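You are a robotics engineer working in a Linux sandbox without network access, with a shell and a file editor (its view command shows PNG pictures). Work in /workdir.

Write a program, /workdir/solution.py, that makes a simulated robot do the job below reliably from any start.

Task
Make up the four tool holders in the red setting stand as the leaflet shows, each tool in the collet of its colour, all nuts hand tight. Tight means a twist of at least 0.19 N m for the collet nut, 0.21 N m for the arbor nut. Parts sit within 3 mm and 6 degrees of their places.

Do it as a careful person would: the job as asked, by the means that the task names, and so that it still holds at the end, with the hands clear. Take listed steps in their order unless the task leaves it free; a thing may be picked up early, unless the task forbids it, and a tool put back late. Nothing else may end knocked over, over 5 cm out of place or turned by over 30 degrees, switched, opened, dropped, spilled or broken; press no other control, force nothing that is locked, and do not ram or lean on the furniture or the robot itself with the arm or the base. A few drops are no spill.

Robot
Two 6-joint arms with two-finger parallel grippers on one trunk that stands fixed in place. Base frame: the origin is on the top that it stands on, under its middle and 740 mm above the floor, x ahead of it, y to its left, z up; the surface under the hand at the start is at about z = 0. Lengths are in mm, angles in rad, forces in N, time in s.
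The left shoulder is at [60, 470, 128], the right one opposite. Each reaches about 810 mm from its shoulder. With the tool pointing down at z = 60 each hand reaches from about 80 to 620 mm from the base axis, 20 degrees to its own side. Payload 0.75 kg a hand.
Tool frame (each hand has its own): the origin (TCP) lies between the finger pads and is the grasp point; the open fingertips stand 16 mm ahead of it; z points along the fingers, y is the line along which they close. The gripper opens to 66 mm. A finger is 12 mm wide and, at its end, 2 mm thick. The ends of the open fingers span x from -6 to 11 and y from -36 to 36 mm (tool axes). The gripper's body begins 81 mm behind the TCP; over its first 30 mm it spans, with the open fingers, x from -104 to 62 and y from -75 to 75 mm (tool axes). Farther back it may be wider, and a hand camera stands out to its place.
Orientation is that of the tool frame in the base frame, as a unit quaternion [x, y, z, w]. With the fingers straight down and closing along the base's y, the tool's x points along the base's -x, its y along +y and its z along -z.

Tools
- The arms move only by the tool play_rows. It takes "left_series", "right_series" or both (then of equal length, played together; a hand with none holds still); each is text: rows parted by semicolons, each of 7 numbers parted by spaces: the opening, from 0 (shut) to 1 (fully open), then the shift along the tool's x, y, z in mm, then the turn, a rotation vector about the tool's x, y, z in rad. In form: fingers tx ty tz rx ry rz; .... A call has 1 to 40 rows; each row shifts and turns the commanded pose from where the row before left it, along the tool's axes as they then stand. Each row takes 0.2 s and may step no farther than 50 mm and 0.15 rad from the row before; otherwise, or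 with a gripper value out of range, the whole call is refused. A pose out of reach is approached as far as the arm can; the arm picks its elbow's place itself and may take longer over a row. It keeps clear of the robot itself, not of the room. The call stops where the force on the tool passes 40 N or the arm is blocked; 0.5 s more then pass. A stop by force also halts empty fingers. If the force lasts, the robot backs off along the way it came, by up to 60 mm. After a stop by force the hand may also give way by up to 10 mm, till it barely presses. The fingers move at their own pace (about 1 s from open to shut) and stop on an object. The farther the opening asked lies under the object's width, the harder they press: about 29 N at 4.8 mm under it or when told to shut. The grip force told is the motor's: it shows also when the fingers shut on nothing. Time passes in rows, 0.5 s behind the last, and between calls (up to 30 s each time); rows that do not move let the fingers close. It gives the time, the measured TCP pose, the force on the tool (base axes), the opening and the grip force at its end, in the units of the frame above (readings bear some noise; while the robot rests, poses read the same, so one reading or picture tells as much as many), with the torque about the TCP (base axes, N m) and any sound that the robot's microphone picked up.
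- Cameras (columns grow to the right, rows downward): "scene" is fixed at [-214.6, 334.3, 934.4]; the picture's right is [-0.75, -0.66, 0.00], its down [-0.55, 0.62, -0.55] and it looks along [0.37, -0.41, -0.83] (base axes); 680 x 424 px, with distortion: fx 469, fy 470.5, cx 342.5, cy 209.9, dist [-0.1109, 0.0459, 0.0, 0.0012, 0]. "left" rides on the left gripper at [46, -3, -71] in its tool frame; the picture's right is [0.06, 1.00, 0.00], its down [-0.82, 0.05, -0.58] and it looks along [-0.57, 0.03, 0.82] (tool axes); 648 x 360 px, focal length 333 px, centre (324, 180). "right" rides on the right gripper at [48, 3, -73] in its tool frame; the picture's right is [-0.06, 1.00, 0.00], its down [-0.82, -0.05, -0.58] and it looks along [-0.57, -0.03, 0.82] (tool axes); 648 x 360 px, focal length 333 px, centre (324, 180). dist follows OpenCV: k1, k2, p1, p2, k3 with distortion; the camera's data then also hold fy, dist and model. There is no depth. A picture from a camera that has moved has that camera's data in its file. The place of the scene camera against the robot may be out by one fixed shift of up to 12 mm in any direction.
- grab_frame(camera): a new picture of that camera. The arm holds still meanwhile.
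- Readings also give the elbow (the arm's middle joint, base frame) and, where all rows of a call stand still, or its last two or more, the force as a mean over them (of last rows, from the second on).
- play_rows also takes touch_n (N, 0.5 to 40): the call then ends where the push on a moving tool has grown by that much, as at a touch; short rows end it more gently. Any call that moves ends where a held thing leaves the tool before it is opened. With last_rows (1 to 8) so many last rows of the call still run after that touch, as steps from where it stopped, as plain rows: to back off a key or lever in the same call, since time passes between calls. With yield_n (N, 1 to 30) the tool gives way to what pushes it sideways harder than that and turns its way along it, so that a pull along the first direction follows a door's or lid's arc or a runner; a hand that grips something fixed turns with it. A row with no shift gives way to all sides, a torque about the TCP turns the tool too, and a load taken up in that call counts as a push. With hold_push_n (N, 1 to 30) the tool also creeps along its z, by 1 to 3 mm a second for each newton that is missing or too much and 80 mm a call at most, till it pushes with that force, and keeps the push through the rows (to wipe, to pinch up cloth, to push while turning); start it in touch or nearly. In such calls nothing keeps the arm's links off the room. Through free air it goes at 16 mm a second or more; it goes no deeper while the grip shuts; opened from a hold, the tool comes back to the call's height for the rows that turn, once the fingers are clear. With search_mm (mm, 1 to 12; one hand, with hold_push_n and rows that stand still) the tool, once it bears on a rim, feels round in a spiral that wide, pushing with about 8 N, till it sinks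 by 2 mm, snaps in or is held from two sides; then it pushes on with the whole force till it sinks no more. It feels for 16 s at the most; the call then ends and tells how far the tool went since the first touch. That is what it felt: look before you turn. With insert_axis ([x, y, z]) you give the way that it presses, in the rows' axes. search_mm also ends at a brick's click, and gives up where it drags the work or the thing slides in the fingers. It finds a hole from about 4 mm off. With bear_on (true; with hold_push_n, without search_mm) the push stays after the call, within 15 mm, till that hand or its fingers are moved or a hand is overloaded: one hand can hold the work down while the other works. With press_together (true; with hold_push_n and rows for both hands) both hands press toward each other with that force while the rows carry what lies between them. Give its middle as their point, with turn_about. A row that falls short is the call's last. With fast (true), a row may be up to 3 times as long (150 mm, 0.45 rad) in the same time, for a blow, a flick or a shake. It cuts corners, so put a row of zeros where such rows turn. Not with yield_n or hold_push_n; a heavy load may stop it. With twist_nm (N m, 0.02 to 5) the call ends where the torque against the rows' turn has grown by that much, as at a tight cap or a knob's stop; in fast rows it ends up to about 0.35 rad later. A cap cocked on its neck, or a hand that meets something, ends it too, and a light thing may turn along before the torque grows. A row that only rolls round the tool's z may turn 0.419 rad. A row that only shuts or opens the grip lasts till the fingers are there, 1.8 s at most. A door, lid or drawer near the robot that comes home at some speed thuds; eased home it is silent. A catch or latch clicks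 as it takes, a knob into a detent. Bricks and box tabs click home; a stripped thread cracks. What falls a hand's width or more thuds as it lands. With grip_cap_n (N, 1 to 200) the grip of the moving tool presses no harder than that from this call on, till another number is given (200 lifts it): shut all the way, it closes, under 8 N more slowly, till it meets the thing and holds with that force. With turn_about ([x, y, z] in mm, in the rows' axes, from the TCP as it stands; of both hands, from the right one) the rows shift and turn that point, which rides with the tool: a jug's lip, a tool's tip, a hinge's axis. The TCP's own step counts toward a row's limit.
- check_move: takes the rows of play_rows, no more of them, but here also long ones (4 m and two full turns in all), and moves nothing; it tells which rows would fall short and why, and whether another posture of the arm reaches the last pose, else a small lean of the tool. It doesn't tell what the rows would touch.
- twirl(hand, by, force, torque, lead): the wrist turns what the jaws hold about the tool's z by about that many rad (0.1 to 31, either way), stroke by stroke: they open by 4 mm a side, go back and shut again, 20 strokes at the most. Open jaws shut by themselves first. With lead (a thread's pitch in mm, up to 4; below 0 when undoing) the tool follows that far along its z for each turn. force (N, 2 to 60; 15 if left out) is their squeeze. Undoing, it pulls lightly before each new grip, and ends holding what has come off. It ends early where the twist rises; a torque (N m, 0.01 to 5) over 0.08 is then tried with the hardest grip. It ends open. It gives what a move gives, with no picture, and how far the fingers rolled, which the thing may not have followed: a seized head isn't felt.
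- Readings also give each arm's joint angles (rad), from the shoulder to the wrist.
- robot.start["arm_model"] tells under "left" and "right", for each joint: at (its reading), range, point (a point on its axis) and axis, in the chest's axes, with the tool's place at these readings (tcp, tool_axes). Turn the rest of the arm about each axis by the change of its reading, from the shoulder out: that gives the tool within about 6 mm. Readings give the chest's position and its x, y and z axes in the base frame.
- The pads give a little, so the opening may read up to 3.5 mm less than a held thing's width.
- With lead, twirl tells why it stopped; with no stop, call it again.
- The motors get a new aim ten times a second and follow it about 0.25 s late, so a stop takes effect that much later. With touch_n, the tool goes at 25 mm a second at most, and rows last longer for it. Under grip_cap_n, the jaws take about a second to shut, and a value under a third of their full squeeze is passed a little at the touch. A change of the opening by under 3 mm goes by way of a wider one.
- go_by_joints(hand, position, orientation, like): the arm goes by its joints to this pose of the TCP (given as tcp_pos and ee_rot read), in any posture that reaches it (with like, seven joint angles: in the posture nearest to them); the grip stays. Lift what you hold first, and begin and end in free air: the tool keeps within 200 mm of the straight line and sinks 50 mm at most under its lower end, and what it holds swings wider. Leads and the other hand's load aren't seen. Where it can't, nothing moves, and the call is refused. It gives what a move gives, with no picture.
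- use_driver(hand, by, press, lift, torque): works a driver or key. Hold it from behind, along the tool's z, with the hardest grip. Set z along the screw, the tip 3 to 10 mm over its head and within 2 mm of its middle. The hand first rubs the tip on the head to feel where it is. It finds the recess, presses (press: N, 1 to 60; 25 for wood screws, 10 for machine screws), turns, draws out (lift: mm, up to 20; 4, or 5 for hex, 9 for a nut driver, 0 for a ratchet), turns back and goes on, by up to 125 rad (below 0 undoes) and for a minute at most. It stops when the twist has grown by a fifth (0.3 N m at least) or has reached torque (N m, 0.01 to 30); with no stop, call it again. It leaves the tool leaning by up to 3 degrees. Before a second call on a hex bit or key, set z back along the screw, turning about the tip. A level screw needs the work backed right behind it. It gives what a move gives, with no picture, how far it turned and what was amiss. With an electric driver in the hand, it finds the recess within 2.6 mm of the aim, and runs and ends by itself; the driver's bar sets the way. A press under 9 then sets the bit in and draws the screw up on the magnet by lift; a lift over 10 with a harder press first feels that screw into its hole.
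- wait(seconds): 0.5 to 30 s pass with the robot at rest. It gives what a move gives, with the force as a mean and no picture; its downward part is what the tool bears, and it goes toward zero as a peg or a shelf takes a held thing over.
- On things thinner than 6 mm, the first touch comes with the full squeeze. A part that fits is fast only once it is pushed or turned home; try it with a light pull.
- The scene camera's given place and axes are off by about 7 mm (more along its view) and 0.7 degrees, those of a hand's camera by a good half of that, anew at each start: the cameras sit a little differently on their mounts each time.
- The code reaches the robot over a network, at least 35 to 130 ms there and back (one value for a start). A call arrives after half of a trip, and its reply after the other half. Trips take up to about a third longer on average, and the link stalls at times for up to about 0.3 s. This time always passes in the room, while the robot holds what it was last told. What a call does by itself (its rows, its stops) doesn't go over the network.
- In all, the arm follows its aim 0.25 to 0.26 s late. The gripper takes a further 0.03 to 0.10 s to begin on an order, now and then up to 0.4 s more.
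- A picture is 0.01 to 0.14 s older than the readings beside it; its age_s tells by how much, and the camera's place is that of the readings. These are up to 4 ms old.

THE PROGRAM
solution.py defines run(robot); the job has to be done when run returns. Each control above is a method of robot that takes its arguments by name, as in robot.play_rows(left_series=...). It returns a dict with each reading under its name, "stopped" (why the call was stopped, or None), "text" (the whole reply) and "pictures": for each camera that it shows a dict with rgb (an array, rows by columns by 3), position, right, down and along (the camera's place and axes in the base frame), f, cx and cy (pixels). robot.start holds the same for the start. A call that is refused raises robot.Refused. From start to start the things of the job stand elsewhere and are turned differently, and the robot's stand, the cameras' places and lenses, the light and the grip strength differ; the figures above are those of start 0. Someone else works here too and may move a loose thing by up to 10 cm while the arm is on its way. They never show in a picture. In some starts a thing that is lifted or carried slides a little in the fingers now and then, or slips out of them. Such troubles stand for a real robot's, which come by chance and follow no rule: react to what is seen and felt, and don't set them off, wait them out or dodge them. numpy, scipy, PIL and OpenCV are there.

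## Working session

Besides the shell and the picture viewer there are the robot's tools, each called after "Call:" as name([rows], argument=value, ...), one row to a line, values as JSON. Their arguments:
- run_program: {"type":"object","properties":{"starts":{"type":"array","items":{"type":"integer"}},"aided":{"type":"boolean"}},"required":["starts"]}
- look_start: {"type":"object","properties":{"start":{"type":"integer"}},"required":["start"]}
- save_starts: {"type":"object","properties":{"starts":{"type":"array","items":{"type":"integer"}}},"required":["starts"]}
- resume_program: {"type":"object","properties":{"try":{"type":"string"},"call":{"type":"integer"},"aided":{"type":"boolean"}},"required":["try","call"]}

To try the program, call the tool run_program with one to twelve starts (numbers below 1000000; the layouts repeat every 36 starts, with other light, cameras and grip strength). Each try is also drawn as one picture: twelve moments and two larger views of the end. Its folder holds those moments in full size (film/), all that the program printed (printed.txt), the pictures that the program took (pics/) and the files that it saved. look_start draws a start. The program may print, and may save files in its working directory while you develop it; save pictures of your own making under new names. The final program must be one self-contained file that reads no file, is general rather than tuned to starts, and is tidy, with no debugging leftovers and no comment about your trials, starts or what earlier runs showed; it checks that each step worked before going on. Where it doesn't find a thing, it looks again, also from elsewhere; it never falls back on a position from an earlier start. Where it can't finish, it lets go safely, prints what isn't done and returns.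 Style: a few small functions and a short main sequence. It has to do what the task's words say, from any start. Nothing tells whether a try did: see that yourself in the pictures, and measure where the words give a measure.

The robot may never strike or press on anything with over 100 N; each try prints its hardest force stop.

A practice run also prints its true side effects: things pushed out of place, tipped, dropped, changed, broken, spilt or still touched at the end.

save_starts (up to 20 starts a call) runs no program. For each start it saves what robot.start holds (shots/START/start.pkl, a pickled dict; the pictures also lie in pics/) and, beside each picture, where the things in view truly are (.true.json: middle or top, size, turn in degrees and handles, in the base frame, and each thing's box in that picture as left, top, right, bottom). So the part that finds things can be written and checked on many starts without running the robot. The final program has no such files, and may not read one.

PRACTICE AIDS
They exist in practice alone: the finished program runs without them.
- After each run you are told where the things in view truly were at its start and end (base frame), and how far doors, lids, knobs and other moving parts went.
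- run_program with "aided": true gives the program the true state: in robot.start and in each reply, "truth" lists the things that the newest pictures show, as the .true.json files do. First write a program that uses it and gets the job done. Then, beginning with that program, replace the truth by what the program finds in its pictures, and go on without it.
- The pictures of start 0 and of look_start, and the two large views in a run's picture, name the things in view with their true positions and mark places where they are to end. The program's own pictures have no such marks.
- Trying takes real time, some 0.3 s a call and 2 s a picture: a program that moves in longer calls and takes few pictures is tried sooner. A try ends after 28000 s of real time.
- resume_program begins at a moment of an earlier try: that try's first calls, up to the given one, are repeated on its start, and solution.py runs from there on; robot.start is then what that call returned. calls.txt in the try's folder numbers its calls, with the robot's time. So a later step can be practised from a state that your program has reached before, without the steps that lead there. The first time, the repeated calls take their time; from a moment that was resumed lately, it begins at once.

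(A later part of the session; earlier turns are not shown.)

```bash
cd /workdir && cat src/j_*.py
```

```text
# ---------------------------------------------------------------- looking closely

def measured(cell, views, thing):
    """A thing as near views show it, and the match. On a pot it may stand higher or lower than was thought."""
    stacked = any(thing in cell.column(pot.centre) for pot in cell.pots)
    doubt = doubt_of(0.03, [1.5, 1.5, 4]) if stacked else resting_doubt(thing)
    starts = [thing.at(shift(lift * UP) @ thing.pose) for lift in ((0, -4, 4, 8) if stacked else (0,))]
    seen, match = max((fitted(views, start, cell.around([thing]), doubt, NEAR_WINDOWS) for start in starts), key=lambda entry: entry[1])
    in_socket = seen.name in CUTTERS and seen.axis[Z] > 0.95
    seen.pose = shift(max(0, cell.support(seen.centre) - 0.5 - seen.underside()) * (not in_socket) * UP) @ seen.pose
    dbg("look", thing.name, "pic", [view.n for view in views], "match %.2f" % match, seen.centre - thing.centre, "at", place(seen.pose), seen.axis)
    return seen, match


def end_for_end(thing):
    """A thing turned about its mark, so that it points the other way."""
    return thing.at(thing.pose @ shift(2 * KINDS[thing.name].mark_height * UP) @ spin(X, np.pi))


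def cutter_merit(view, cutter):
    """How clearly a view shows a lying cutter's shank, band and flutes in this order, wherever along its axis."""
    side, solid, turns = unit(np.cross(cutter.axis, view.eye - cutter.mark)), cutter.solid, span(-0.9, 0.9, 0.2)[:, None]
    heights, facing = span(-15, solid.top + 15, 0.5), np.sin(turns) * side + np.cos(turns) * np.cross(side, cutter.axis)
    strip = sample(view.rgb, view.project(place(cutter.pose) + heights[:, None, None] * cutter.axis + solid.radius * facing)).astype(float)
    steps = np.interp(span(-12, 12, 0.5)[:, None] + [0, *BAND, solid.top], heights[2:-2], length(strip[4:] - strip[:-4]).mean(1))
    fluted = likeness(view.hsv(strip), solid.material[-3]).mean(1) * (np.abs(heights - 47) < 40) * np.sign(heights - 47)
    return np.log(steps + 5).sum(1).max() + 20 * fluted.mean()


def inspect(cell, arms, thing):
    """Looks at a thing from close by and notes how it stands. One that is gone is sought anew."""
    views = []
    while len(views) < 3:
        views.append(look_at(cell, arms, thing, 0.6 if thing.axis[Z] > 0.95 else 0.9, views))
        seen, match = measured(cell, views[-1:], thing)
        if match > FOUND:
            if thing.name in CUTTERS and abs(seen.axis[Z]) < 0.7:
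                dbg("merit %.2f reversed %.2f" % (cutter_merit(views[-1], seen), cutter_merit(views[-1], end_for_end(seen))))
                seen = max(seen, end_for_end(seen), key=lambda option: cutter_merit(views[-1], option))
            thing.pose = seen.pose
            trn(thing)
            return views[-1]
    trn(thing)
    cell.forget(thing, thing.centre)
    seek_missing(cell, earlier=views)
    raise Trouble("the %s was not where it had been" % thing.name)


def tell_holders_apart(cell):
    """Looks at the holders from close by: which are real, which way round they lie and which is the arbor."""
    readings = []
    for thing in cell.loose(HOLDERS):
        try:
            view = look_at(cell, cell.arms, thing, 0.9)
        except Trouble:
            continue
        cell.things.remove(thing)
        fits = {name: max((measured(cell, [view], Thing(name, KINDS[name].solid, pose)) for pose in (thing.pose, end_for_end(thing).pose)),
                          key=lambda entry: entry[1]) for name in HOLDERS}
        best, match = max(fits.values(), key=lambda entry: entry[1])
        if match > FOUND and not overlap(best, cell.things):
            cell.things.append(best)
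            readings.append((fits["arbor"][1] - fits["chuck"][1], best, fits))
    for rank, (lead, best, fits) in enumerate(sorted(readings, key=lambda entry: -entry[0])):
        cell.things.remove(best)
        name = "arbor" if rank == 0 and (lead > 0 or len(readings) == 4) else "chuck"
        cell.things.append(fits[name][0])
        dbg("holder", name, "lead %.2f" % lead, fits[name][0].centre)


def fit_load(view, arm, starts, doubt):
    """The motion of the held part, in the tool's frame, that fits a view best, and the share of its edges found."""
    fits = []
    for twist in starts:
        start = view.tool @ from_twist(twist)
        pose, _, share = fit_edges([view], [arm.held.at(start @ arm.in_hand)], [], start, doubt, NEAR_WINDOWS)
        fits.append((inverse(view.tool) @ pose, share - 0.03 * length(twist * [2, 1, 2, 0.1, 0.1, 0.1])))
    return max(fits, key=lambda entry: entry[1])


def look_at_load(arm):
    """Measures how the part sits in the hand, where it may have swung or slid. Returns the view."""
    if not arm.holds():
        raise Trouble("the %s has slipped out" % arm.held.name)
    view, name, none = arm.look(), arm.held.name, [0]
    swings = span(-0.3, 0.3, 0.1) if name in HOLDERS else (0, -0.15, 0.15) if name in COLLETS else none
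    doubt = doubt_of([0.01, 0.08 if len(swings) > 1 else 0.005, 0.01], [2, 0.5, 2])
    motion, share = fit_load(view, arm, grid(none, swings, none, none, none, none), doubt)
    if share < 0.42 and name not in CUTTERS:
        swings, slides = span(-1.2, 1.2, 0.12) if name in HOLDERS else span(-0.45, 0.45, 0.15), (-6, 0, 6)
        wider = fit_load(view, arm, grid(none, swings, none, slides, none, slides), doubt_of([0.05, 0.08, 0.05], [3, 0.5, 3]))
        dbg("wider %.2f -> %.2f" % (share, wider[1]))
        motion, share = wider if wider[1] > share + (0.05 if name in HOLDERS else 0.2) else (motion, share)
    dbg("load", name, "pic", view.n, "share %.2f gap %.1f" % (share, arm.gap), to_twist(motion) * [57, 57, 57, 1, 1, 1])
    if share > 0.25:
        arm.in_hand = motion @ arm.in_hand
    elif name in HOLDERS:
        raise Trouble("the %s does not show in the hand" % name)
    dbg("believed", arm.load.centre, "tilt %.1f" % np.degrees(np.arccos(arm.load.axis[Z])))
    trn(arm.load)
    return view


def sighted(view, where, load):
    """The pose of a place as this view has it; that takes out what is left of the arm's errors."""
    pose, _, share = fit_edges([view], where.column, [load], where.pose, doubt_of(0.002, [2, 2, 1]), (10, 6, 3, 2))
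    dbg("target share %.2f" % share, place(pose) - place(where.pose))
    return pose if share > 0.2 else where.pose


# ---------------------------------------------------------------- taking and giving

def close_to(arm):
    return lambda joints: 2 * length(joints - arm.joints)


def centred(held):
    """The pose of a part in the hand once the flat pads have closed on its sides or on its ends."""
    endwise = abs(held.axis[Y]) > 0.7
    axis = unit(held.axis * ([0, 1, 0] if endwise else [1, 0, 1]))
    return pointing(held.centre * [1, 0, 1], axis) @ shift(-held.solid.middle * UP)


def approach(cell, thing, plan, earlier=()):
    """Brings the open fingers around a part, with a last look from above it. Returns the tool's pose there."""
    arm, planned = plan.arm, thing.at(thing.pose)
    view = cell.look_from(arm, arm.solve(plan.hover), plan.opening)
    if thing.name not in CUTTERS and view.shows(view.project(thing.mark)) and measured(cell, [view], thing)[1] < ABSENT:
        earlier, view = (), inspect(cell, [arm], thing)
        if length(thing.centre - planned.centre) > 6:
            raise Trouble("the %s has moved" % thing.name)
        arm.opening = plan.opening
        cell.move(arm, arm.solve(plan.hover))
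    thing.pose = measured(cell, [*earlier, view], thing)[0].pose
    tool = thing.pose @ inverse(planned.pose) @ plan.tool
    arm.set_opening(plan.opening)
    settle(arm, shift(min(30, thing.top() - thing.underside() + 5) * UP) @ tool, 2.0)
    if settle(arm, tool, 1.5, step=8) > 4:
        raise Trouble("the fingers do not get around the %s" % thing.name)
    return tool


def close_on(arm, thing, grip):
    arm.grip = grip
    arm.set_opening(0)
    dbg("gripped", thing.name, arm.side, "h %.0f tilt %.0f gap %.1f" % (grip.height, np.degrees(grip.tilt), arm.gap))
    if not arm.holds():
        raise Trouble("the fingers missed the %s" % thing.name)


def pick(cell, thing, plan, view):
    arm = plan.arm
    tool = approach(cell, thing, plan, [view] if view.arm is arm else [])
    try:
        close_on(arm, thing, plan.grip)
    except Trouble:
        cell.forget(thing, thing.centre)
        raise
    cell.vain_tries.clear()
    arm.take(thing, centred(thing.at(inverse(arm.tool) @ thing.pose)))
    for hole in cell.column(thing.foot):
        if hole in cell.sockets and thing.name in CUTTERS:
            hole.solid, hole.pose[:2, 3] = socket(thing.solid.radius), arm.load.foot[:2]
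    thing.pose = None
    glide(arm, tool @ inverse(plan.tool) @ plan.hover, 10)
    look_at_load(arm)


def shove(cell, thing):
    """Pushes a part that cannot be taken where it lies. It is then sought anew."""
    plan, push = plan_shove(cell, thing)
    dbg("SHOVE", thing.name, plan.arm.side, "cost %.1f" % plan.cost, place(push), "tool", place(plan.tool), plan.tool[:3, Z])
    plan.arm.set_opening(plan.opening)
    cell.move(plan.arm, plan.arm.solve(plan.hover))
    cell.forget(thing, place(push) + thing.centre)
    if settle(plan.arm, plan.tool, 2.0, step=8) < 8:
        glide(plan.arm, push @ plan.tool, 5, free=False)
        glide(plan.arm, shift(-10 * unit(place(push))) @ push @ plan.tool, 5)
    lift_to(plan.arm, plan.hover[Z, 3], 10)
    trn(thing)


def giving_stance(arm, where, prefer):
    plan = stance(arm, arm.grip, where, arm.in_hand, prefer)
    if plan is None:
        raise Trouble("the %s cannot be given as it is held" % arm.held.name)
    return plan


def carry(cell, arm, where):
    """Takes the held part over a place and sights on that. Returns the stance for giving it there."""
    wound_back = arm.held.name in NUTS and where.column
    plan = giving_stance(arm, where, lambda joints: 3 * np.abs(joints[:, 5] + 2.3) if wound_back else 0.1 * np.abs(joints[:, 5]))
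    for _ in range(4):
        cell.move(arm, arm.solve(plan.hover), 0.6 if arm.held.name in HOLDERS else 0.9)
        before = arm.in_hand
        view = look_at_load(arm)
        plan = giving_stance(arm, where, close_to(arm))
        if before[:3, Z] @ arm.in_hand[:3, Z] > 0.998:
            break
    if where.column:
        plan.move_by(sighted(view, where, arm.load) @ inverse(where.pose))
    return plan


def slide_in(arm, plan, where):
    """Lowers the held part step by step. Where it is held up, it feels for its hole. Tells whether it got down."""
    def miss():
        return place(arm.load.pose) - place(plan.tool @ arm.in_hand)

    down = 8 if arm.held.name in COLLETS + CUTTERS else 4.5
    for _ in range(10):
        level = miss()[Z] - 10 if miss()[Z] > 13 else 0
        glide(arm, plan.raised(level), 5, free=False)
        dbg("slid to %.0f" % level, miss())
        if miss()[Z] > max(level + 4.5, down) and where.column:
            arm.play([arm.row()] * 3, hold_push_n=6, search_mm=4, insert_axis=(-arm.in_hand[:3, Z]).tolist())
            dbg("felt in", miss())
            level = level if miss()[Z] > down else 0
        if miss()[Z] > max(level + 4.5, down) or miss()[Z] < -8 or length(miss()[:2]) > (7 if level else 13):
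            return False
        if level == 0:
            return True
    return False


def lower_holder(arm, plan, where, foot):
    """Lowers a holder's taper into a pot. A holder that meets the rim swings in the fingers, so that is checked on the way."""
    before = arm.in_hand
    if settle(arm, plan.raised(where.mouth - 15), 2.0, foot, 6) > 6:
        return False
    look_at_load(arm)
    plan.move_by(plan.tool @ before @ inverse(plan.tool @ arm.in_hand))
    return before[:3, Z] @ arm.in_hand[:3, Z] > np.cos(0.1) and settle(arm, plan.tool, 1.5, step=8) < 5


def peck(arm, plan, where, foot):
    """Tries a cutter on its hole at spots around the aim. It is lifted in between, since rubbing would swing it in the fingers."""
    ahead = unit(np.cross(plan.tool[:3, Y], UP))
    for out, aside in ((0, 0), (1.7, 0), (-1.7, 0), (0, 1.5), (0, -1.5), (3.2, 0), (-3.2, 0)):
        aim = shift(out * ahead + aside * plan.tool[:3, Y])
        settle(arm, aim @ plan.raised(where.mouth + 5), 0.9, foot)
        glide(arm, aim @ plan.raised(where.mouth - 12), 3, free=False)
        dbg("peck", out, aside, place(arm.load.pose) - place(plan.tool @ arm.in_hand))
        if place(arm.load.pose)[Z] < place(where.pose)[Z] + where.mouth - 6.5:
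            plan.move_by(aim)
            return True
    return False


def lower(arm, plan, where):
    """Takes the held part from above its place down into it. Tells whether it got there."""
    name, foot = arm.held.name, arm.held.at(arm.in_hand).foot
    if name in CUTTERS and where.column:
        return peck(arm, plan, where, foot) and slide_in(arm, plan, where)
    if settle(arm, plan.raised(where.mouth + 4), 2.0 if name in HOLDERS else 0.9, foot) > 4:
        return False
    if name in HOLDERS and where.column:
        return lower_holder(arm, plan, where, foot)
    if name == "collet nut" and where.column:
        settle(arm, plan.raised(10), 0.9, foot, 10)
    return slide_in(arm, plan, where)


def let_go(arm, plan, where):
    thing = arm.held
    arm.release(plan.opening + 2 * max(0, length((place(arm.tool) - place(plan.tool))[:2]) - 3))
    arm.take(None, None)
    dbg("let go", place(arm.tool) - place(plan.tool))
    drop = LET_GO[thing.name] - SEATED[thing.name] - KEY_HEIGHT * (thing.name in HOLDERS)
    thing.pose = shift(-drop * bool(where.column) * UP) @ where.pose


def lift_to(arm, height, step=15.0, free=True):
    """Moves the tool straight up toward a height, as far as the arm reaches."""
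    poses = shift(np.linspace(0, height - arm.tool[Z, 3], 20)[:, None] * UP) @ arm.tool
    glide(arm, poses[max(np.flatnonzero(~np.isnan(arm.solve(poses)[:, 0])), default=0)], step, free)


def deliver(cell, arm, where):
    """Puts the held part in a place. A nut is screwed on there."""
    for _ in range(3):
        plan = carry(cell, arm, where)
        if lower(arm, plan, where):
            break
        dbg("not in", place(inverse(where.pose) @ arm.load.pose))
        trn(arm.load)
        lift_to(arm, plan.hover[Z, 3], 8, False)
    else:
        raise Trouble("the %s does not go in" % arm.held.name)
    dbg("put at", place(inverse(where.pose) @ arm.load.pose))
    trn(arm.load)
    if arm.held.name in NUTS and where.column:
        nut = arm.held
        nut.pose = plan.tool @ arm.in_hand
        arm.take(None, None)
        screw_on(arm, nut)
        lift_to(arm, plan.hover[Z, 3])
    else:
        let_go(arm, plan, where)
        glide(arm, plan.raised(25))
        glide(arm, plan.hover)


# ---------------------------------------------------------------- turning

NUT_PITCH, WRIST_END = 1.5, 2.8
# Twist read at the wrist (N m), with about 0.1 of its own friction: the aim, and the least that counts as tight.
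TWIST_AIM, TWIST_LEAST = 0.45, 0.33


def centre_on(arm, nut):
    heading = spin(Z, np.arctan2(arm.tool[Y, X], arm.tool[X, X]))
    if settle(arm, shift(place(nut.pose) + GRIPS[nut.name][0].height * UP) @ heading @ spin(X, np.pi)) > 4:
        raise Trouble("the fingers do not get around the %s" % nut.name)


def regrip(arm, nut, way):
    """Winds the open hand back and closes it on a nut, with the wrist's axis on the nut's."""
    if length((place(arm.tool) - place(nut.pose))[:2]) > 4:
        centre_on(arm, nut)
    arm.roll(-way * WRIST_END - arm.reading[5])
    centre_on(arm, nut)
    close_on(arm, nut, GRIPS[nut.name][0])


def stroke(arm, nut, way, twist):
    """Turns a nut on (way 1) or off (way -1) as far as the wrist goes, and lets go. Tells whether the twist stopped it."""
    if arm.opening > 0:
        regrip(arm, nut, way)
    glide(arm, shift(-(1 + 2.5 * way) * UP) @ arm.tool, free=False)
    before = arm.reading[5]
    stopped = arm.roll(way * WRIST_END - before, 0.2, twist_nm=twist)
    nut.wound = max(nut.wound + (arm.reading[5] - before) / (2 * np.pi), 0)
    dbg("stroke, wound %.2f" % nut.wound, stopped, place(arm.tool) - place(nut.pose), "gap", arm.gap)
    nut.pose[Z, 3] = max(LET_GO[nut.name] - NUT_PITCH * nut.wound, SEATED[nut.name])
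    arm.release(arm.grip.width + 14)
    dbg("  released", place(arm.tool) - place(nut.pose))
    trn(nut)
    return stopped


def tighten(arm, nut):
    """Turns a nut on in small steps, which never run back, and lets go. Tells whether it bore enough twist."""
    regrip(arm, nut, 1)
    twists = [0.0]
    while len(twists) < 16 and twists[-1] < TWIST_AIM:
        arm.roll(0.04, 0.025)
        twists.append(-arm.torque @ arm.told[:3, Z])
    dbg("tighten", np.array(twists), "gap", arm.gap)
    arm.release(arm.grip.width + 14)
    trn(nut)
    return max(twists) > TWIST_LEAST


def screw_on(arm, nut):
    for _ in range(14):
        if stroke(arm, nut, 1, 0.25) and tighten(arm, nut):
            nut.turned = True
            return
    raise Trouble("the %s does not get tight" % nut.name)


def screw_off(arm, nut):
    """Turns a nut back till it lies loose on the end of its thread."""
    for _ in range(int(nut.wound * np.pi / WRIST_END) + 2):
        stroke(arm, nut, -1, 2.0)
    nut.wound = 0.0


def turn_onto_keys(arm, holder):
    """Turns a holder in its pot, bearing down lightly, till the pot's keys drop into its slots."""
    close_on(arm, holder, GRIPS[holder.name][0])
    roll = arm.row(np.array([0, 0, -0.14 * np.sign(arm.joints[5]), 0, 0, 0]))
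    arm.play([arm.row()] * 3 + [roll] * 25, twist_nm=0.25, hold_push_n=4)
    arm.release(OPEN)
    dbg("keyed, released", place(arm.tool) - place(holder.pose))
    holder.pose, holder.turned = shift((SEATED[holder.name] - place(holder.pose)[Z]) * UP) @ holder.pose, True


def turn(cell, thing, action):
    """Brings the handier arm's fingers around an upright part, with the wrist wound up, and lets it turn the part."""
    where = Place(cell, thing, thing.pose, 45)
    plans = [stance(arm, GRIPS[thing.name][0], where, prefer=lambda joints: 20 * (np.abs(joints[:, 5]) < 0.9)) for arm in cell.arms]
    if not any(plans):
        raise Trouble("no arm can turn the %s" % thing.name)
    plan = min(filter(None, plans), key=lambda plan: plan.cost + effort(plan.arm, plan.arm.solve(plan.hover)))
    approach(cell, thing, plan)
    action(plan.arm, thing)
    lift_to(plan.arm, plan.hover[Z, 3])


# ---------------------------------------------------------------- the job

def rise(arm, height):
    try:
        glide(arm, arm.tool_at(raised(arm, arm.joints, height)), 10, free=False)
    except Trouble:
        arm.play([arm.row(np.r_[0, 0, 0, 10 * arm.tool[Z, :3]])] * 3)
        arm.forget_command()


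def set_down(cell, arm):
    """Puts the held part wherever it can wait."""
    places = [Place(cell, arm.held, pose, 45) for pose in resting_poses(cell, arm.held)]
    options = [(plan.cost, where) for where in places if (plan := stance(arm, arm.grip, where, arm.in_hand))]
    if not options:
        raise Trouble("there is no place for the %s" % arm.held.name)
    deliver(cell, arm, min(options, key=lambda option: option[0])[1])


def lay_down(cell, arm):
    """Lowers the held part onto a free spot of the table, however it hangs in the fingers."""
    spots = np.array(table_spots(cell, arm.held, 6)).reshape(-1, 1, 1, 3)
    tools = (shift(spots + 150 * UP) @ spin(Z, circle(12))[:, None] @ spin(Y, np.pi + np.array([0.5, 0, -0.6, -1.1]))).reshape(-1, 4, 4)
    joints = arm.solve(tools, 0.1)
    cost = 5 * np.abs((tools @ arm.in_hand)[:, Z, Z]) * (arm.held.name in HOLDERS + CUTTERS) + effort(arm, joints) / 3
    cost += 0 * arm.solve(shift(-130 * UP) @ tools)[:, 0] + 10 * (arm_clearance(arm, cell.heights(), np.nan_to_num(joints), OPEN) < 25)
    if np.isfinite(cost).any():
        cell.move(arm, joints[np.nanargmin(cost)], 0.6)
    descend(arm)


def recover(cell, arm):
    """Frees a hand after a mishap and lifts it clear."""
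    arm.play([arm.row()] * 2)
    for way_down in (set_down, lay_down):
        if arm.held is not None and arm.holds():
            try:
                rise(arm, 50)
                way_down(cell, arm)
            except Trouble as trouble:
                dbg("TROUBLE in recover", trouble)
                print("Putting down:", trouble)
    if arm.held is not None:
        cell.forget(arm.held, arm.load.centre)
    arm.release(max(arm.opening, arm.gap + 12))
    arm.take(None, None)
    rise(arm, 50)


def best_move(cell, name, pot):
    """The loose part of a kind that gets to a pot most easily, with the plan for its next move."""
    plans = [(plan_move(cell, thing, pot), thing) for thing in cell.loose([name])]
    return min(plans, key=lambda entry: entry[0][0], default=((np.inf, None, None), None))


def move_on(cell, name, pot):
    """Moves a part into its pot, or to a place from which it can get there."""
    seek_missing(cell, name)
    (_, take, _), thing = best_move(cell, name, pot)
    if thing is None:
        raise Lost("The %s is not to be found." % name)
    view = inspect(cell, cell.arms if take is None else [take.arm], thing)
    cost, take, where = plan_move(cell, thing, pot)
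    cell.vain_tries.append(thing.centre)
    if take is None or cell.tries_at(thing) % (4 if take.cost < 20 else 3) == 0 and not cell.column(thing.foot, [thing]):
        return shove(cell, thing)
    dbg("PLAN", name, "cost %.1f take %.1f" % (cost, take.cost), "from", thing.centre, "to", place(where.pose), where.pose[:3, Z])
    if thing.wound:
        return turn(cell, thing, screw_off)
    thing.turned = False
    pick(cell, thing, take, view)
    deliver(cell, take.arm, where)


def seated(cell, thing, pot):
    """Turns a part home where that is needed, and checks by a look that it sits in its place."""
    if thing.name in HOLDERS + NUTS and not thing.turned:
        turn(cell, thing, turn_onto_keys if thing.name in HOLDERS else screw_on)
    inspect(cell, cell.arms, thing)
    seat = pot.pose @ shift(SEATED[thing.name] * UP)
    dbg("SEAT", thing.name, place(thing.pose) - place(seat), "tilt %.1f" % np.degrees(np.arccos(thing.axis[Z])))
    jammed = thing.name in NUTS and NUT_PITCH * thing.wound < LET_GO[thing.name] - SEATED[thing.name] - 3.5
    if length(place(thing.pose) - place(seat)) < 4 and thing.axis[Z] > np.cos(0.1) and not jammed:
        thing.pose, thing.fitted = seat, True
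    return thing.fitted


def free_hands(cell):
    for arm in cell.arms:
        if not cell.parked(arm) or arm.held is not None:
            recover(cell, arm)


def persist(cell, tries, step, *arguments):
    """Repeats a step till it reports success. After a mishap the hands are freed first."""
    for _ in range(tries):
        try:
            if step(cell, *arguments):
                return True
        except Trouble as trouble:
            dbg("TROUBLE", trouble)
            print("Starting over:", trouble)
            free_hands(cell)
    return False


def prepare(cell):
    """Calibrates the arms and finds the fixtures and the parts."""
    cell.things = []
    views = [view for arm in cell.arms for view in calibrate(cell, arm)]
    survey(cell, views)
    checkpoint(cell, "survey")
    tell_holders_apart(cell)
    seek_missing(cell, earlier=views)
    return True


def advance(cell, name, pot):
    """Takes a part of a kind one move nearer to its place on a pot. Tells whether one sits there now."""
    if any(seated(cell, thing, pot) for thing in cell.column(pot.centre) if thing.name == name):
        return True
    move_on(cell, name, pot)
    return False


def hardship(cell, name, number):
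    """How awkward it is to take the next part for a pot; below some level all are alike."""
    take = best_move(cell, name, cell.pots[number])[0][1]
    return np.inf if take is None else max(take.cost, 8)


def assemble(cell, to_do):
    """Fits the parts in the leaflet's order, as far as it can. Of the holders, those that lie free go first."""
    while to_do:
        holders = [job for job in to_do if job[0] in HOLDERS]
        name, number = min(holders, key=lambda job: hardship(cell, *job)) if len(holders) > 1 else to_do[0]
        if not persist(cell, 40, advance, name, cell.pots[number]):
            return
        to_do.remove((name, number))
        dbg("DONE", name, number)


def withdraw(cell):
    for arm in cell.arms:
        cell.park(arm)
    return True


# Each part with the number of its pot, T4 being the first.
LEAFLET = [("arbor", 3), ("chuck", 2), ("chuck", 1), ("chuck", 0),
           ("yellow collet", 0), ("blue collet", 1), ("green collet", 2),
           ("drill", 0), ("reamer", 1), ("end mill", 2),
           ("collet nut", 0), ("collet nut", 1), ("collet nut", 2),
           ("spacer", 3), ("brush", 3), ("washer", 3), ("arbor nut", 3)]


def run(robot):
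    cell, to_do = Cell(robot), list(LEAFLET)
    try:
        if persist(cell, 3, prepare):
            assemble(cell, to_do)
    except Lost as lost:
        print(lost)
    persist(cell, 3, withdraw)
    if to_do:
        print("Not done:", ", ".join(f"{name} at T{number + 4}" for name, number in to_do))
    else:
        print("All four holders are made up.")
```

```bash
cd /workdir && cat src/i_*.py
```

```text
# ---------------------------------------------------------------- planning a move

class Grip:
    """A way to hold a part: at a height of its axis, with the tool tilted from that axis and drawn back by some depth."""

    def __init__(self, height, width, tilt, depth, cost, about=Y):
        self.height, self.width, self.tilt, self.cost = height, width, tilt, cost
        self.in_hand = shift([1.2, 0, depth]) @ spin(about, np.pi + tilt) @ shift(-height * UP)


def grips(height, width, tilts, depths=(0,), cost=0.0):
    """Grips with the tool tilted either way; those with the camera beneath the hand see less and cost more."""
    return [Grip(height, width, np.radians(side * tilt), depth, cost + min(tilt, 90) / 30 + depth / 4 + 3 * (30 < side * tilt < 90))
            for tilt in tilts for side in ((1, -1) if tilt else (1,)) for depth in depths]


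def end_grips(width, depths):
    """Grips from end to end, for a short part on its side."""
    return [Grip(width / 2, width, tilt, depth, 6, about=X) for tilt in (-np.pi / 2, np.pi / 2) for depth in depths]


SLIGHT, STEEP, ACROSS = (0, 12, 24), (40, 50, 60, 70, 80, 90), (60, 75, 90, 105, 120, 135)
SLANT, OVER = (35, 45, 55), (125, 135, 145)   # these set a fallen part upright, a quarter turn at a time
HOLDER_GRIPS = (grips(10, 45, STEEP, (0, 8)) + grips(10, 45, (105, 120, 135), (0, 8))
                + grips(-16, 28, ACROSS, (0, 8), 9) + grips(-34, 23, ACROSS, (0, 8), 14))
COLLET_GRIPS = (grips(31, 25, SLIGHT + (36, 48)) + grips(26, 25, (45, 60, 75, 90), (8,), 2)
                + grips(26, 25, (35, 45), (11,), 3) + grips(16, 23, (105,) + OVER, (11,), 4) + end_grips(34, (10,)))


def cutter_grips(height, width):
    """Grips on a standing cutter, and those with the very fingertips for one that lies."""
    return (grips(height, width, SLIGHT + (36, 48, 60)) + grips(62, width, (75, 90), (17.5 - width / 2,))
            + grips(62, width, (60, 105), (20 - width / 2,), 2))


def ring_grips(height, width, thickness, side_height, side_depth):
    """Grips on a ring that lies flat, and those for one on its side."""
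    return (grips(height, width, SLIGHT) + grips(side_height, width, SLANT, (side_depth,), 4)
            + grips(side_height - 3, width, (75, 100), (8,), 4) + end_grips(thickness, (0.45 * width,)))


GRIPS = {
    "chuck": grips(44, 32, SLIGHT) + HOLDER_GRIPS + grips(36, 32, ACROSS, (0, 8), 4),
    "arbor": grips(31.5, 35, SLIGHT, (11,), -2.5) + HOLDER_GRIPS + grips(48, 16, ACROSS, (0, 8), 8),
    **dict.fromkeys(COLLETS, COLLET_GRIPS),
    "drill": cutter_grips(74, 8), "reamer": cutter_grips(76, 10), "end mill": cutter_grips(68, 12),
    "collet nut": ring_grips(20, 42, 22, 14, 8) + grips(8, 42, OVER, (8,), 4),
    "spacer": ring_grips(19, 30, 16, 11, 10), "brush": ring_grips(19, 55, 14, 10, 11),
    "washer": ring_grips(18.5, 36, 9, 7.5, 14), "arbor nut": ring_grips(20, 30, 14, 10, 11),
}


class Place:
    """A pose at which a part is taken or let go, with what it goes into or onto there and the room around."""

    def __init__(self, cell, thing, pose, least_rise):
        there = thing.at(pose)
        self.pose, self.name, self.foot = pose, thing.name, there.foot
        self.column = cell.column(place(pose), [thing]) if pose[Z, Z] > 0.95 else []
        self.mouth = max([other.top() - there.underside() for other in self.column], default=0.0)
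        self.rise = max(least_rise, self.mouth + 12 + KEY_HEIGHT * (thing.name in HOLDERS))
        self.heights = cell.heights([thing, *self.column], floor=1 + cell.support(there.centre))


class Stance:
    """How an arm stands to take or give a part: the tool there and above, the opening, and a cost for the risk."""

    def __init__(self, arm, grip, tool, hover, opening, cost):
        self.arm, self.grip, self.tool, self.hover, self.opening, self.cost = arm, grip, tool, hover, opening, cost

    def move_by(self, motion):
        self.tool, self.hover = motion @ self.tool, motion @ self.hover

    def raised(self, height):
        """The tool on its way down from above, when it is still so high."""
        share = min(1.0, height / (self.hover[Z, 3] - self.tool[Z, 3]))
        return self.tool @ from_twist(share * to_twist(inverse(self.tool) @ self.hover))


def hovers(arm, tools, where, margin):
    """Tool poses above the given ones and their joints. Where the arm's reach ends, they lean a little about the part's foot."""
    poses = shift(where.rise * UP) @ tools
    joints = arm.solve(poses, margin)
    across = np.cross(unit((where.foot - place(arm.base)) * [1, 1, 0]), UP)
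    for lean in (0.1, 0.2) if where.name not in CUTTERS else ():
        short = np.isnan(joints[:, 0])
        poses[short] = from_twist(np.r_[lean * across, where.foot + where.rise * UP]) @ shift(-where.foot) @ tools[short]
        joints[short] = arm.solve(poses[short], margin)
    return poses, joints


def awkwardness(arm, joints):
    """A cost for postures near earlier mishaps or near the arm's own foot."""
    joints = np.nan_to_num(joints)
    return arm.shunned(joints) + np.interp(foot_gap(arm, joints), [-6, 2, 8, 20], [99, 8, 2, 0])


def body_risk(arm, heights, joints):
    return np.interp(heights.clearance(body_points(arm, joints)), [0, 2.5, 5, 10, 15, 25], [99, 9, 4, 1.5, 0.5, 0])


def finger_risk(heights, tools, opening):
    return np.interp(heights.clearance(carried(tools, finger_points(opening))), [-2.5, 0, 2.5, 5, 10], [99, 7, 3, 1, 0])


def stance(arm, grip, where, in_hand=None, prefer=lambda joints: 0.1 * np.abs(joints[:, 5])):
    """The best way round a part's axis to hold it at a place, or None."""
    tools = where.pose @ spin(Z, circle(48)) @ inverse(grip.in_hand if in_hand is None else in_hand)
    margin = 0.1 if in_hand is None else 0.03
    joints = arm.solve(tools, margin)
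    reached = ~np.isnan(joints[:, 0]) & (np.abs(tools[:, Z, Y]) < 0.45) & (tools[:, Z, Z] < 0.1)
    if not reached.any():
        return None
    tools, joints = tools[reached], joints[reached]
    above, above_joints = hovers(arm, tools, where, 0.7 * margin)
    cost = grip.cost + 6 * np.abs(tools[:, Z, Y]) + 0.3 * np.abs(joints[:, 3]) + prefer(joints) + 10 * length(above[:, :3, Z] - tools[:, :3, Z])
    cost += WEIGHTS.get(where.name, 0.5) * np.maximum(length((place(tools) - place(arm.base))[:, :2]) - 540, 0) / 90
    cost += awkwardness(arm, joints) + awkwardness(arm, above_joints) + body_risk(arm, where.heights, joints)
    cost += np.where(np.abs(above_joints - joints).max(1) < 0.8, 0, 99)
    openings = np.minimum(grip.width + np.array([16, 7]), OPEN)
    costs = cost + [finger_risk(where.heights, tools, opening) for opening in openings] + [[0], [1.5]]
    wide, best = np.unravel_index(costs.argmin(), costs.shape)
    return Stance(arm, grip, tools[best], above[best], openings[wide], costs.min()) if costs.min() < 99 else None


def stances(where, ways):
    """The stances at a place for ways of holding, these being pairs of arm and grip."""
    return {way: found for way in ways if (found := stance(*way, where))}


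def cheapest(first, second):
    """The cost and the way of holding that serve two places best."""
    return min([(first[way].cost + second[way].cost, way) for way in first if way in second], key=lambda entry: entry[0], default=(np.inf, None))


def table_spots(cell, thing, count):
    """Roomy spots on the table that lie well apart, those between the arms first."""
    spots = grid(span(120, 420, 10), span(-560, 560, 10), [0])
    heights = cell.heights([thing])
    room = cv2.distanceTransform((heights.layers[..., 0] < 1).astype(np.uint8), cv2.DIST_L2, 3)[heights.cells(spots)] * heights.CELL
    needed = 70 if thing.name in HOLDERS + CUTTERS else thing.solid.radius + 22
    farthest = np.max([length(spots - place(arm.base)) for arm in cell.arms], axis=0)
    worth, chosen = np.where(room > 0.7 * needed, 6 * np.minimum(room, needed + 10) - farthest, -np.inf), []
    while len(chosen) < count and np.isfinite(worth.max()):
        chosen.append(spots[worth.argmax()])
        worth[length(spots - chosen[-1]) < needed] = -np.inf
    return chosen


def resting_poses(cell, thing):
    """Poses in which a part can wait for another grip or for the other arm."""
    spots = table_spots(cell, thing, 5)
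    if thing.name in CUTTERS:
        holes = [other for other in cell.things if other.fitted and other.name in COLLETS] + cell.sockets
        poses = [hole.pose for hole in holes
                 if hole.solid.start[0, 0] > thing.solid.radius and not any(part.name in CUTTERS for part in cell.column(hole.centre))]
    elif thing.name in HOLDERS:
        poses = [pot.pose @ shift(LET_GO[thing.name] * UP) for pot in cell.pots if cell.column(pot.centre) == [pot]]
    else:
        poses = list(map(shift, spots))
    if thing.name in HOLDERS or thing.pose is not None and thing.axis[Z] < 0.7:
        for spot in spots[:4]:
            poses += list(shift(spot + thing.solid.radius * UP) @ spin(Z, circle(8)) @ spin(Y, np.pi / 2) @ shift(-thing.solid.middle * UP))
    return poses


def stopovers(cell, thing, ways):
    """Yields the places at which a part can wait, each with the stances there."""
    for pose in resting_poses(cell, thing):
        rest = Place(cell, thing, pose, 45)
        if rest.column or rest.heights.clearance(thing.at(pose).skin()[None] + 2 * UP)[0] >= 10:
            yield rest, stances(rest, [way for way in ways if fit_for_pot(thing, way[1]) or not rest.column])


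def likeliest(cell, *found):
    """Of the stances at some places, the ways of holding that are easiest for each arm."""
    return list(dict.fromkeys(way for there in found for arm in cell.arms
                              for way in sorted([way for way in there if way[0] is arm], key=lambda way: there[way].cost)[:6]))


def plan_move(cell, thing, pot):
    """The next move of a part toward its pot: the cost of the whole way, the stance to take it, and where it goes."""
    ways = ways_to_hold(cell, thing)
    goal = Place(cell, thing, pot.pose @ shift(LET_GO[thing.name] * UP), 25)
    takes = stances(Place(cell, thing, thing.pose, 55), ways)
    gives = stances(goal, [way for way in ways if fit_for_pot(thing, way[1])])
    stages = [(goal, gives, 0.0)]   # each with the cost from there on
    if takes and cheapest(takes, gives)[0] > 12:
        rests = list(stopovers(cell, thing, likeliest(cell, takes, gives) if thing.name in HOLDERS else ways))
        for _ in range(2):
            stages[1:] = [(rest, there, 3 + min(cheapest(there, later)[0] + cost for _, later, cost in stages)) for rest, there in rests]
    plans = []
    for where, there, onward in stages:
        cost, way = cheapest(takes, there)
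        plans.append((cost + min(onward, cell.chance.uniform(70, 90) - 20 * where.pose[Z, Z]), takes.get(way), where))
    return min(plans, key=lambda plan: plan[0])


def pushing_tools(thing, way):
    """Poses of the hand, leaning in many ways, with the fingertips just behind the middle or the rear end of a thing.

    They push low, or else high up, where a round thing leaves more room. Also gives a cost for each.
    """
    skin, side = thing.skin() - thing.centre, np.cross(UP, way)
    rear = -np.sign(way @ thing.axis) * (thing.solid.top - thing.solid.middle) * (side @ thing.axis)
    tips, costs = [], []
    for aside, level, gap in grid([0, rear], np.array([0.4, -0.4]) * skin[:, Z].min(), [4, 12]):
        back = (skin @ way)[(np.abs(skin @ side - aside) < 8) & (skin[:, Z] > level - 3)].min(initial=0)
        tips.append(thing.centre + (back - gap) * way + aside * side + level * UP)
        costs.append(5.0 * (level > 0))
    spot, bearing, lean, roll = grid(range(len(tips)), circle(8), [0.1, 0.4, 0.7, 1.0], circle(12)).T
    spot = spot.astype(int)
    return shift(np.array(tips)[spot]) @ spin(Z, bearing) @ spin(Y, np.pi - lean) @ spin(Z, roll) @ shift(-16 * UP), np.array(costs)[spot]


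def from_feet(cell, point):
    return min(length(point - place(arm.base)) for arm in cell.arms)


def shoves(cell, thing, distance, fork):
    """Yields ways to push a part to where it is easier to take: the cost, the stance behind it, and the push."""
    support, offset = cell.support(thing.centre), thing.centre[:2] - TABLE_MIDDLE
    before, after, fixtures = (cell.heights(without, floor=support + 1) for without in ([], [thing], cell.loose(KINDS)))
    core = thing.centre + 0.85 * (thing.skin()[::10] - thing.centre) + (2 + thing.solid.radius / 10) * UP
    for way in spin(Z, circle(16) + cell.chance.uniform(0, 0.4))[:, :3, X]:
        room = fixtures.clearance(carried(shift(span(15, distance, 10)[:, None] * way), core))
        outward = np.any(np.abs(offset + distance * way[:2]) > np.maximum(TABLE_REACH - [50, 90], np.abs(offset) + 1))
        if outward or room.min() < 0:
            continue
        (tools, costs), push = pushing_tools(thing, way), shift(distance * way)
        for arm in cell.arms:
            start, end, above = (arm.solve(motion @ tools, 0.05) for motion in (np.eye(4), push, shift(55 * UP)))
            cost = costs + finger_risk(before, tools, fork) + 3 * (1 + tools[:, Z, Z]) + 8 * np.abs(tools[:, :3, Y] @ way) * (fork > 0)
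            usable = (np.abs(np.c_[end - start, above - start]) < 0.8).all(1) & (cost < 35)
            if usable.any():
                poses, cost = tools[usable], cost[usable] + 0.3 * np.abs(start[usable, 3])
                cost += sum(awkwardness(arm, joints[usable]) + body_risk(arm, before, joints[usable]) for joints in (start, end, above))
                cost += sum(finger_risk(after, shift(part * distance * way) @ poses, fork) for part in (0.3, 0.6, 1))
                if cost.min() < 35:
                    takes = stances(Place(cell, thing, push @ thing.pose, 55), ways_to_hold(cell, thing))
                    then = min([take.cost for take in takes.values()], default=60 - min(from_feet(cell, place(push) + thing.centre), 300) / 10)
                    tool = poses[cost.argmin()]
                    yield (cost.min() + then - 4 * abs(way @ thing.axis) - room[-1] / 4,
                           Stance(arm, None, tool, shift(55 * UP) @ tool, fork, cost.min()), push)


def plan_shove(cell, thing):
    """The stance and the push that free a part: a long push with the fingers as a fork, or else a short one with shut fingers."""
    for distance, fork in (40 + thing.solid.bound / 1.5, min(thing.solid.radius, 12)), (40, 0), (25, 0):
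        if options := list(shoves(cell, thing, distance, fork)):
            return min(options, key=lambda option: option[0])[1:]
    if cell.tries_at(thing) > 3:
        cell.forget(thing, thing.centre)
    raise Trouble("there is no way to take the %s" % thing.name)


def ways_to_hold(cell, thing):
    return [(arm, grip) for arm in cell.arms for grip in GRIPS[thing.name]]


def fit_for_pot(thing, grip):
    """Whether a grip leaves free the end of the part that goes in first."""
    most_tilt = 0 if thing.name in NUTS else 1 if thing.name in EITHER_WAY_UP else np.pi
    return grip.height > 0 and abs(grip.tilt) <= most_tilt
```

```bash
cd /workdir && cat src/h_*.py
```

```text
# ---------------------------------------------------------------- finding the parts

# Slopes at which short parts, cutters and holders are sought: as laid out, as fallen, and in any way.
LAID_OUT = [90], [90], [0]
FALLEN = [90, 0, -90], [90, 0, 14, -14], [0, 14, -14]
ANY_WAY = span(-90, 90, 30), span(-30, 90, 10), span(-90, 90, 15)
# Pixels within which edges are sought, step by step.
FAR_WINDOWS, NEAR_WINDOWS, FINE_WINDOWS = (5, 3.5, 2.5, 2), (10, 7, 5, 3, 2), (4, 3, 2, 2)
# Matches below which a part counts as absent, above which it counts as found, and above which there is no doubt.
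ABSENT, FOUND, CERTAIN = 0.07, 0.2, 0.35


def rough_match(view, image, kind, points, axes):
    """How well a view's image of grain and mark fits parts with their marks at the points and with these axes."""
    toward = unit(view.eye - points)
    aspect = np.round(np.arccos(np.clip((toward * axes).sum(1), -1, 1)) / np.pi * (len(kind.signs) - 1)).astype(int)
    side = unit(np.cross(axes, toward))
    frames = (np.stack([np.cross(side, axes), side, axes], 1) @ view.pose[:3, :3]).astype(np.float32)
    origins = ((points - view.eye) @ view.pose[:3, :3])[:, None].astype(np.float32)
    seen = np.concatenate([kind.edge_points[aspect], kind.face_points[aspect]], 1) @ frames + origins
    flat = seen[..., :2] / np.maximum(seen[..., 2:], 5)
    values = sample(image, flat * view.arm.lens.focal + view.arm.lens.centre.astype(np.float32))
    tangents = kind.tangents[aspect] @ frames
    count = tangents.shape[1]
    u, v = np.moveaxis(tangents[..., :2] - flat[:, :count] * tangents[..., 2:], -1, 0)
    edges = (((v * v - u * u) * values[:, :count, 0] - 2 * u * v * values[:, :count, 1]) / (u * u + v * v + 0.01)).mean(1)
    return edges + 0.4 * (values[:, count:, 2] * kind.signs[aspect]).sum(1)


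def attitudes(kind, slopes):
    """Ways in which a part may rest: the axes for each slope (degrees), with the height of the mark over the support."""
    slopes = slopes[2 if kind.name in HOLDERS else 1 if kind.name in CUTTERS else 0]
    for slope in np.radians([slope for slope in slopes if slope >= 0 or kind.name not in EITHER_WAY_UP]):
        headings = circle(int(44.5 * np.cos(slope)) + 1)
        axes = np.c_[np.cos(slope) * np.cos(headings), np.cos(slope) * np.sin(headings), np.sin(slope) + 0 * headings]
        sunk = SOCKET_DEPTH * (kind.name in CUTTERS and slope > 1.5)
        yield axes, np.max((kind.solid.start - [0, kind.mark_height]) @ [np.cos(slope), -np.sin(slope)]) - sunk


def view_worth(view, heights, points):
    """How good a view is for each point: near, from above and unhidden."""
    offset = view.eye - points
    worth = np.minimum(offset[:, Z] / length(offset), 0.85) ** 2 / np.maximum(length(offset), 150) * (offset[:, Z] > 0.4 * length(offset))
    worth *= view.shows(view.project(points[:, None] + 14 * grid([-1, 1], [-1, 1], [0]))).all(1)
    worth[worth > 0] *= ~heights.hides(view.eye, points[worth > 0] + 12 * UP)
    return worth


def likely_points(cell, views, marks, height, spreading, near):
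    """Points at a height over the table or the board near which the views show a mark; near a point also over the stand."""
    points = []
    for support in (0, BOARD_TOP) if near is None else (0, POT.bottom, BOARD_TOP, POT.top):
        mark, weight = consensus(views, marks, height + support)
        likely = cv2.dilate(mark * (weight > 0.01), np.ones((2 * int(spreading / PLAN_CELL) + 1,) * 2)) > 0.3
        likely[1::2], likely[:, 1::2] = False, False
        level = plan_points(likely, height + support)
        points.append(level[cell.on_board(level) == (support > 0)] if near is None else level[length((level - near)[:, :2]) < 50])
    return np.vstack(points)


def scored(views, images, kind, heights, points, axes):
    """For each point of a kind's mark a row: how well the best of the axes fits, the point and that axis."""
    points = points[(heights.top(points) < points[:, Z]) & (np.abs(points[:, :2] - TABLE_MIDDLE) < TABLE_REACH).all(1)]
    worth = np.array([view_worth(view, heights, points) for view in views])
    worth *= worth >= np.sort(worth, axis=0)[-min(4, len(views))]
    scores = np.zeros((len(points), len(axes)))
    for view, image, own in zip(views, images, worth / (worth.sum(0) + 1e-3)):
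        shown = np.flatnonzero(own)
        for part in np.array_split(shown, len(shown) * len(axes) // 4000 + 1) if len(shown) else []:
            score = rough_match(view, image, kind, np.repeat(points[part], len(axes), 0), np.tile(axes, (len(part), 1)))
            scores[part] += own[part, None] * score.reshape(len(part), -1)
    return np.c_[scores.max(1), points, axes[scores.argmax(1)]]


def guesses(cell, views, kind, heights, slopes, near):
    """Yields poses that may be those of a kind's parts, the likeliest first."""
    images, options = [np.dstack([view.grain, view.softened(view.mask(kind.mark))]) for view in views], []
    for axes, height in attitudes(kind, slopes):
        spreading = 0.7 * kind.solid.radius * (abs(axes[0, Z]) > 0.6)
        points = likely_points(cell, views, [image[..., 2] for image in images], height, spreading, near)
        options.append(scored(views, images, kind, heights, points, axes))
    for berth in cell.berths(kind.name):
        points = berth + grid(span(-6, 6, 2), span(-6, 6, 2), [kind.mark_height])
        options.append(scored(views, images, kind, heights, points, UP[None]))
    options = np.vstack(options)
    while np.any(options[:, 0] > 0.1):
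        _, point, axis = np.split(options[options[:, 0].argmax()], [1, 4])
        yield pointing(point, axis) @ shift(-kind.mark_height * UP)
        options = options[(length(options[:, 1:4] - point) > 15) | (options[:, 4:] @ axis < 0.9)]


def colour_fit(views, thing, others):
    """How well the views show the thing's materials where they should be (0 to 1)."""
    fits, materials = [np.zeros(0)], [np.zeros(0)]
    for view in views:
        pixels = view.project(thing.skin()[::len(thing.solid.skin) // 700 + 1])
        pixels = pixels[view.shows(pixels)]
        _, which, _, material = first_hits([thing] + others, view.eye, view.rays(pixels))
        telling = (which == 0) & (material > NAMES.index("steel"))
        if telling.any():
            fits.append(likeness(view.hsv(sample(view.rgb, pixels[telling][None]))[0], material[telling]))
            materials.append(material[telling])
    fits, materials = np.concatenate(fits), np.concatenate(materials)
    share = 85 if thing.name in CUTTERS else 45
    shown = [fits[materials == material] for material in np.unique(materials)]
    return min([np.percentile(own, share) for own in shown if len(own) >= 8], default=0.5)


def alignment(view, pixels, across):
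    """How well the view's grain runs along edges that are expected at some pixels (up to 1)."""
    (u, v), grain = unit(across).T, sample(view.grain, pixels)
    return (u * u - v * v) * grain[..., 0] + 2 * u * v * grain[..., 1]


def nudged(views, thing, others):
    """A lying thing, shifted and turned a little so that its outline, not the gleams on it, will be fitted."""
    steps = grid(span(-9, 9, 1.5), span(-9, 9, 1.5), [0], span(-0.125, 0.125, 0.025))
    motions = shift(thing.centre + steps[:, :3]) @ spin(Z, steps[:, 3]) @ shift(-thing.centre)
    votes = [np.zeros((len(motions), 1))]
    for view in views:
        points, across, _ = (found[::2] for found in visible_edges(view, [thing], others))
        votes += [alignment(view, view.project(carried(motions, points)), across)] if len(points) else []
    return thing.at(motions[np.argmax(np.hstack(votes).mean(1) - 0.003 * length(steps * [1, 1, 1, 50]))] @ thing.pose)


def moved_onto(views, thing, others, doubt, windows):
    middle = shift(thing.solid.middle * UP)
    return thing.at(fit_edges(views, [thing], others, thing.pose @ middle, doubt, windows)[0] @ inverse(middle))


def evidence(view, thing, others):
    """How well a view shows a thing's edges (0 to 1). Unless it is slim, each direction counts, so one long edge will not do."""
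    points, across, materials = visible_edges(view, [thing], others)
    if len(points) < 10:
        return 0.01
    pixels, along = view.project(points), view.project(thing.centre + thing.axis) - view.project(thing.centre)
    off, sure = find_edges(view, pixels, across, materials, 2)
    votes = (sure * (np.abs(off) < 1.2) + alignment(view, pixels[None], across)[0]) / 2
    if thing.name in CUTTERS:
        return max(0.01, votes.mean() * min(0.7, 2 * length(np.cross(thing.axis, unit(view.eye - thing.centre)))))
    direction = np.round((np.arctan2(*across.T) - np.arctan2(*along)) / (np.pi / 4)).astype(int) % 4
    counts = np.bincount(direction, minlength=4)
    return gmean(np.maximum(np.bincount(direction, votes, 4) / (counts + 2), 0) + 0.01, weights=np.clip(counts, [15, 0, 15, 0], 15))


def fitted(views, thing, others, doubt, windows):
    """The thing moved onto its edges, and how well it then matches the views (0 to 1). These may disagree a little."""
    if abs(thing.axis[Z]) < 0.95:
        thing, windows = nudged(views, thing, others), FINE_WINDOWS
    thing = moved_onto(views, thing, others, doubt, windows)
    each = [evidence(view, moved_onto([view], thing, others, doubt_of(0.03, 1.5), (4, 2)) if len(views) > 1 else thing, others) for view in views]
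    return thing, gmean(each or [0.01]) * min(1.0, colour_fit(views, thing, others) / 0.7)


def resting_doubt(thing):
    """How far off a first guess at a resting thing may be."""
    if abs(thing.axis[Z]) > 0.995:
        return doubt_of(0.05 if thing.name in CUTTERS else 0.01, [4, 4, 1])
    return doubt_of([0.1, 0.1, 0.01], [3, 4, 4])


def best_views(views, heights, thing, count=3):
    worth = np.array([view_worth(view, heights, thing.centre[None])[0] for view in views])
    return [views[k] for k in np.argsort(-worth)[:count] if worth[k] > 0]


def polished(views, thing, others):
    """The best fit of a thing, from starts that slope a little differently."""
    about = unit(np.cross(UP, thing.axis))
    starts = [thing.at(from_twist(np.r_[slope * about, thing.mark]) @ shift(-thing.mark) @ thing.pose) for slope in span(-0.24, 0.24, 0.12)]
    return max((fitted(views, start, others, resting_doubt(start), FAR_WINDOWS) for start in starts), key=lambda entry: entry[1])


def candidates(cell, views, kind, slopes, near=None):
    """What may be parts of a kind in the views, apart from the known things: pairs of thing and match."""
    heights, taken, found = cell.heights(), cell.around(), []
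    for pose in guesses(cell, views, kind, heights, slopes, near):
        thing = Thing(kind.name, kind.solid, pose)
        if not overlap(thing, taken):
            own = best_views(views, heights, thing)
            thing, match = fitted(own, thing, taken, resting_doubt(thing), FAR_WINDOWS)
            found.append((thing, match * (0.75 if near is not None and len(own) < len(views) else 1)))
            taken += [thing] if match > CERTAIN and near is None else []
        if len(found) > (9 if kind.name in HOLDERS or near is not None else kind.count + 2):
            break
    found.sort(key=lambda entry: -entry[1])
    if near is not None:
        found += [polished(views, thing, taken) for thing, match in found[:3] if ABSENT < match < CERTAIN]
    return sorted(found, key=lambda entry: -entry[1])


def recognise(cell, views, names, slopes, near=None):
    """Adds the missing parts of these kinds that the views show to the known things."""
    found = [entry for name in names if cell.missing(name) for entry in candidates(cell, views, KINDS[name], slopes, near)]
    for thing, match in sorted(found, key=lambda entry: -entry[1]):
        if match > FOUND + 0.03 * min(cell.tries_at(thing), 3) and cell.missing(thing.name) and not overlap(thing, cell.around()):
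            cell.things.append(thing)
            dbg("found", thing.name, "%.2f" % match, thing.centre, thing.axis)


def survey(cell, views):
    """Looks over the table and notes the fixtures and the parts on it."""
    heights = cell.heights()
    worth = (heights.top(TABLE_POINTS) < TABLE_POINTS[:, Z]).astype(float)
    for view in views:
        view.update()
        worth[well_seen(view.arm, (view.reading + view.arm.offsets)[None], TABLE_POINTS)[0] & ~heights.hides(view.eye, TABLE_POINTS)] *= 0.15
    for arm in cell.arms[::-1]:
        views += sweep(cell, arm, TABLE_POINTS, worth, 14)
    note_fixtures(cell, views)
    recognise(cell, views, KINDS, LAID_OUT)
    for hole in cell.sockets:
        if cell.column(hole.centre) == [hole]:
            with suppress(Trouble):
                recognise(cell, [look_at(cell, cell.arms, Thing("drill", KINDS["drill"].solid, hole.pose), 0.7)], CUTTERS, LAID_OUT)


def note_fixtures(cell, views):
    leaflet, cell.board, rack = find_leaflet(views), find_board(views), find_rack(views)
    if leaflet is None or cell.board is None:
        raise Trouble("the leaflet or the board is not to be seen")
    cell.slabs = [leaflet, slab(cell.board, -BOARD_SIZE / 2, BOARD_SIZE / 2, BOARD_TOP), slab(cell.stand, (-54, -180), (39, 180), POT.bottom)]
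    cell.sockets = [Thing("socket", socket(6), cell.board @ shift(point)) for point in TOOL_HOLES]
    if rack is not None:
        cell.slabs.append(slab(rack, (-81, -81), (81, 81), RACK_POT.bottom))
        cell.rack_pots = [Thing("rack", RACK_POT, rack @ shift(point * RACK_PITCH)) for point in grid([-0.5, 0.5], [-0.5, 0.5], [0])]
    cell.surveyed = True


def forget_gone(cell, views):
    """Forgets the loose parts that near views should show but do not. Cutters show too faintly for that."""
    for thing in cell.loose(set(KINDS) - set(CUTTERS)):
        near = [view for view in views if length(view.eye - thing.centre) < 330]
        near = best_views(near, cell.heights([thing]), thing) if near else []
        if near and fitted(near, thing, cell.around([thing]), resting_doubt(thing), NEAR_WINDOWS)[1] < ABSENT:
            dbg("gone", thing.name, thing.centre)
            cell.forget(thing, thing.centre)


def follow_up(cell, views, name, least, tried):
    """Takes a closer look at what resembles a missing part in the views, unless it was tried before."""
    forget_gone(cell, views[-3:])
    for thing, match in candidates(cell, views, KINDS[name], FALLEN)[:4]:
        if cell.missing(name) and match >= least and all(length((thing.mark - point)[:2]) > 30 for point in tried):
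            dbg("follow up", name, "%.2f" % match, thing.mark)
            tried.append(thing.mark)
            with suppress(Trouble):
                close = [look_at(cell, cell.arms, thing, 0.8)]
                close.append(look_at(cell, cell.arms, thing, 1.0, close))
                forget_gone(cell, close)
                recognise(cell, close, HOLDERS if name in HOLDERS else [name], ANY_WAY, thing.mark)


def search(cell, name, earlier):
    """Seeks the missing parts of a kind: by earlier views, around the place where one was last, then all over the table."""
    tried, last = [], cell.last_seen.get(name, place(cell.stand if name in HOLDERS + COLLETS else cell.board))
    if earlier:
        follow_up(cell, earlier, name, ABSENT, tried)
    for radius in (130, 280, 1500):
        points, views = TABLE_POINTS[length((TABLE_POINTS - last)[:, :2]) < radius], []
        worth = (cell.heights().top(points) < points[:, Z] + 30).astype(float)
        for arm in sorted(cell.arms, key=lambda arm: length(place(arm.base) - last)):
            for view in sweep(cell, arm, points, worth, 0.08 * len(points) ** 0.7, 400) if cell.missing(name) else ():
                views.append(view)
                follow_up(cell, [view], name, 2 * ABSENT, tried)
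                if not cell.missing(name):
                    return
        if views and cell.missing(name):
            follow_up(cell, views, name, ABSENT / 2, tried)


def seek_missing(cell, needed=None, earlier=()):
    """Searches once for each kind of part that is missing, and up to five times for the one that is needed now."""
    for name in list(KINDS) * 2:
        while cell.missing(name) and cell.searches[name] < (5 if name == needed and not cell.loose([name]) else 1):
            cell.searches[name] += 1
            dbg("SEARCH", name)
            search(cell, name, earlier)
```

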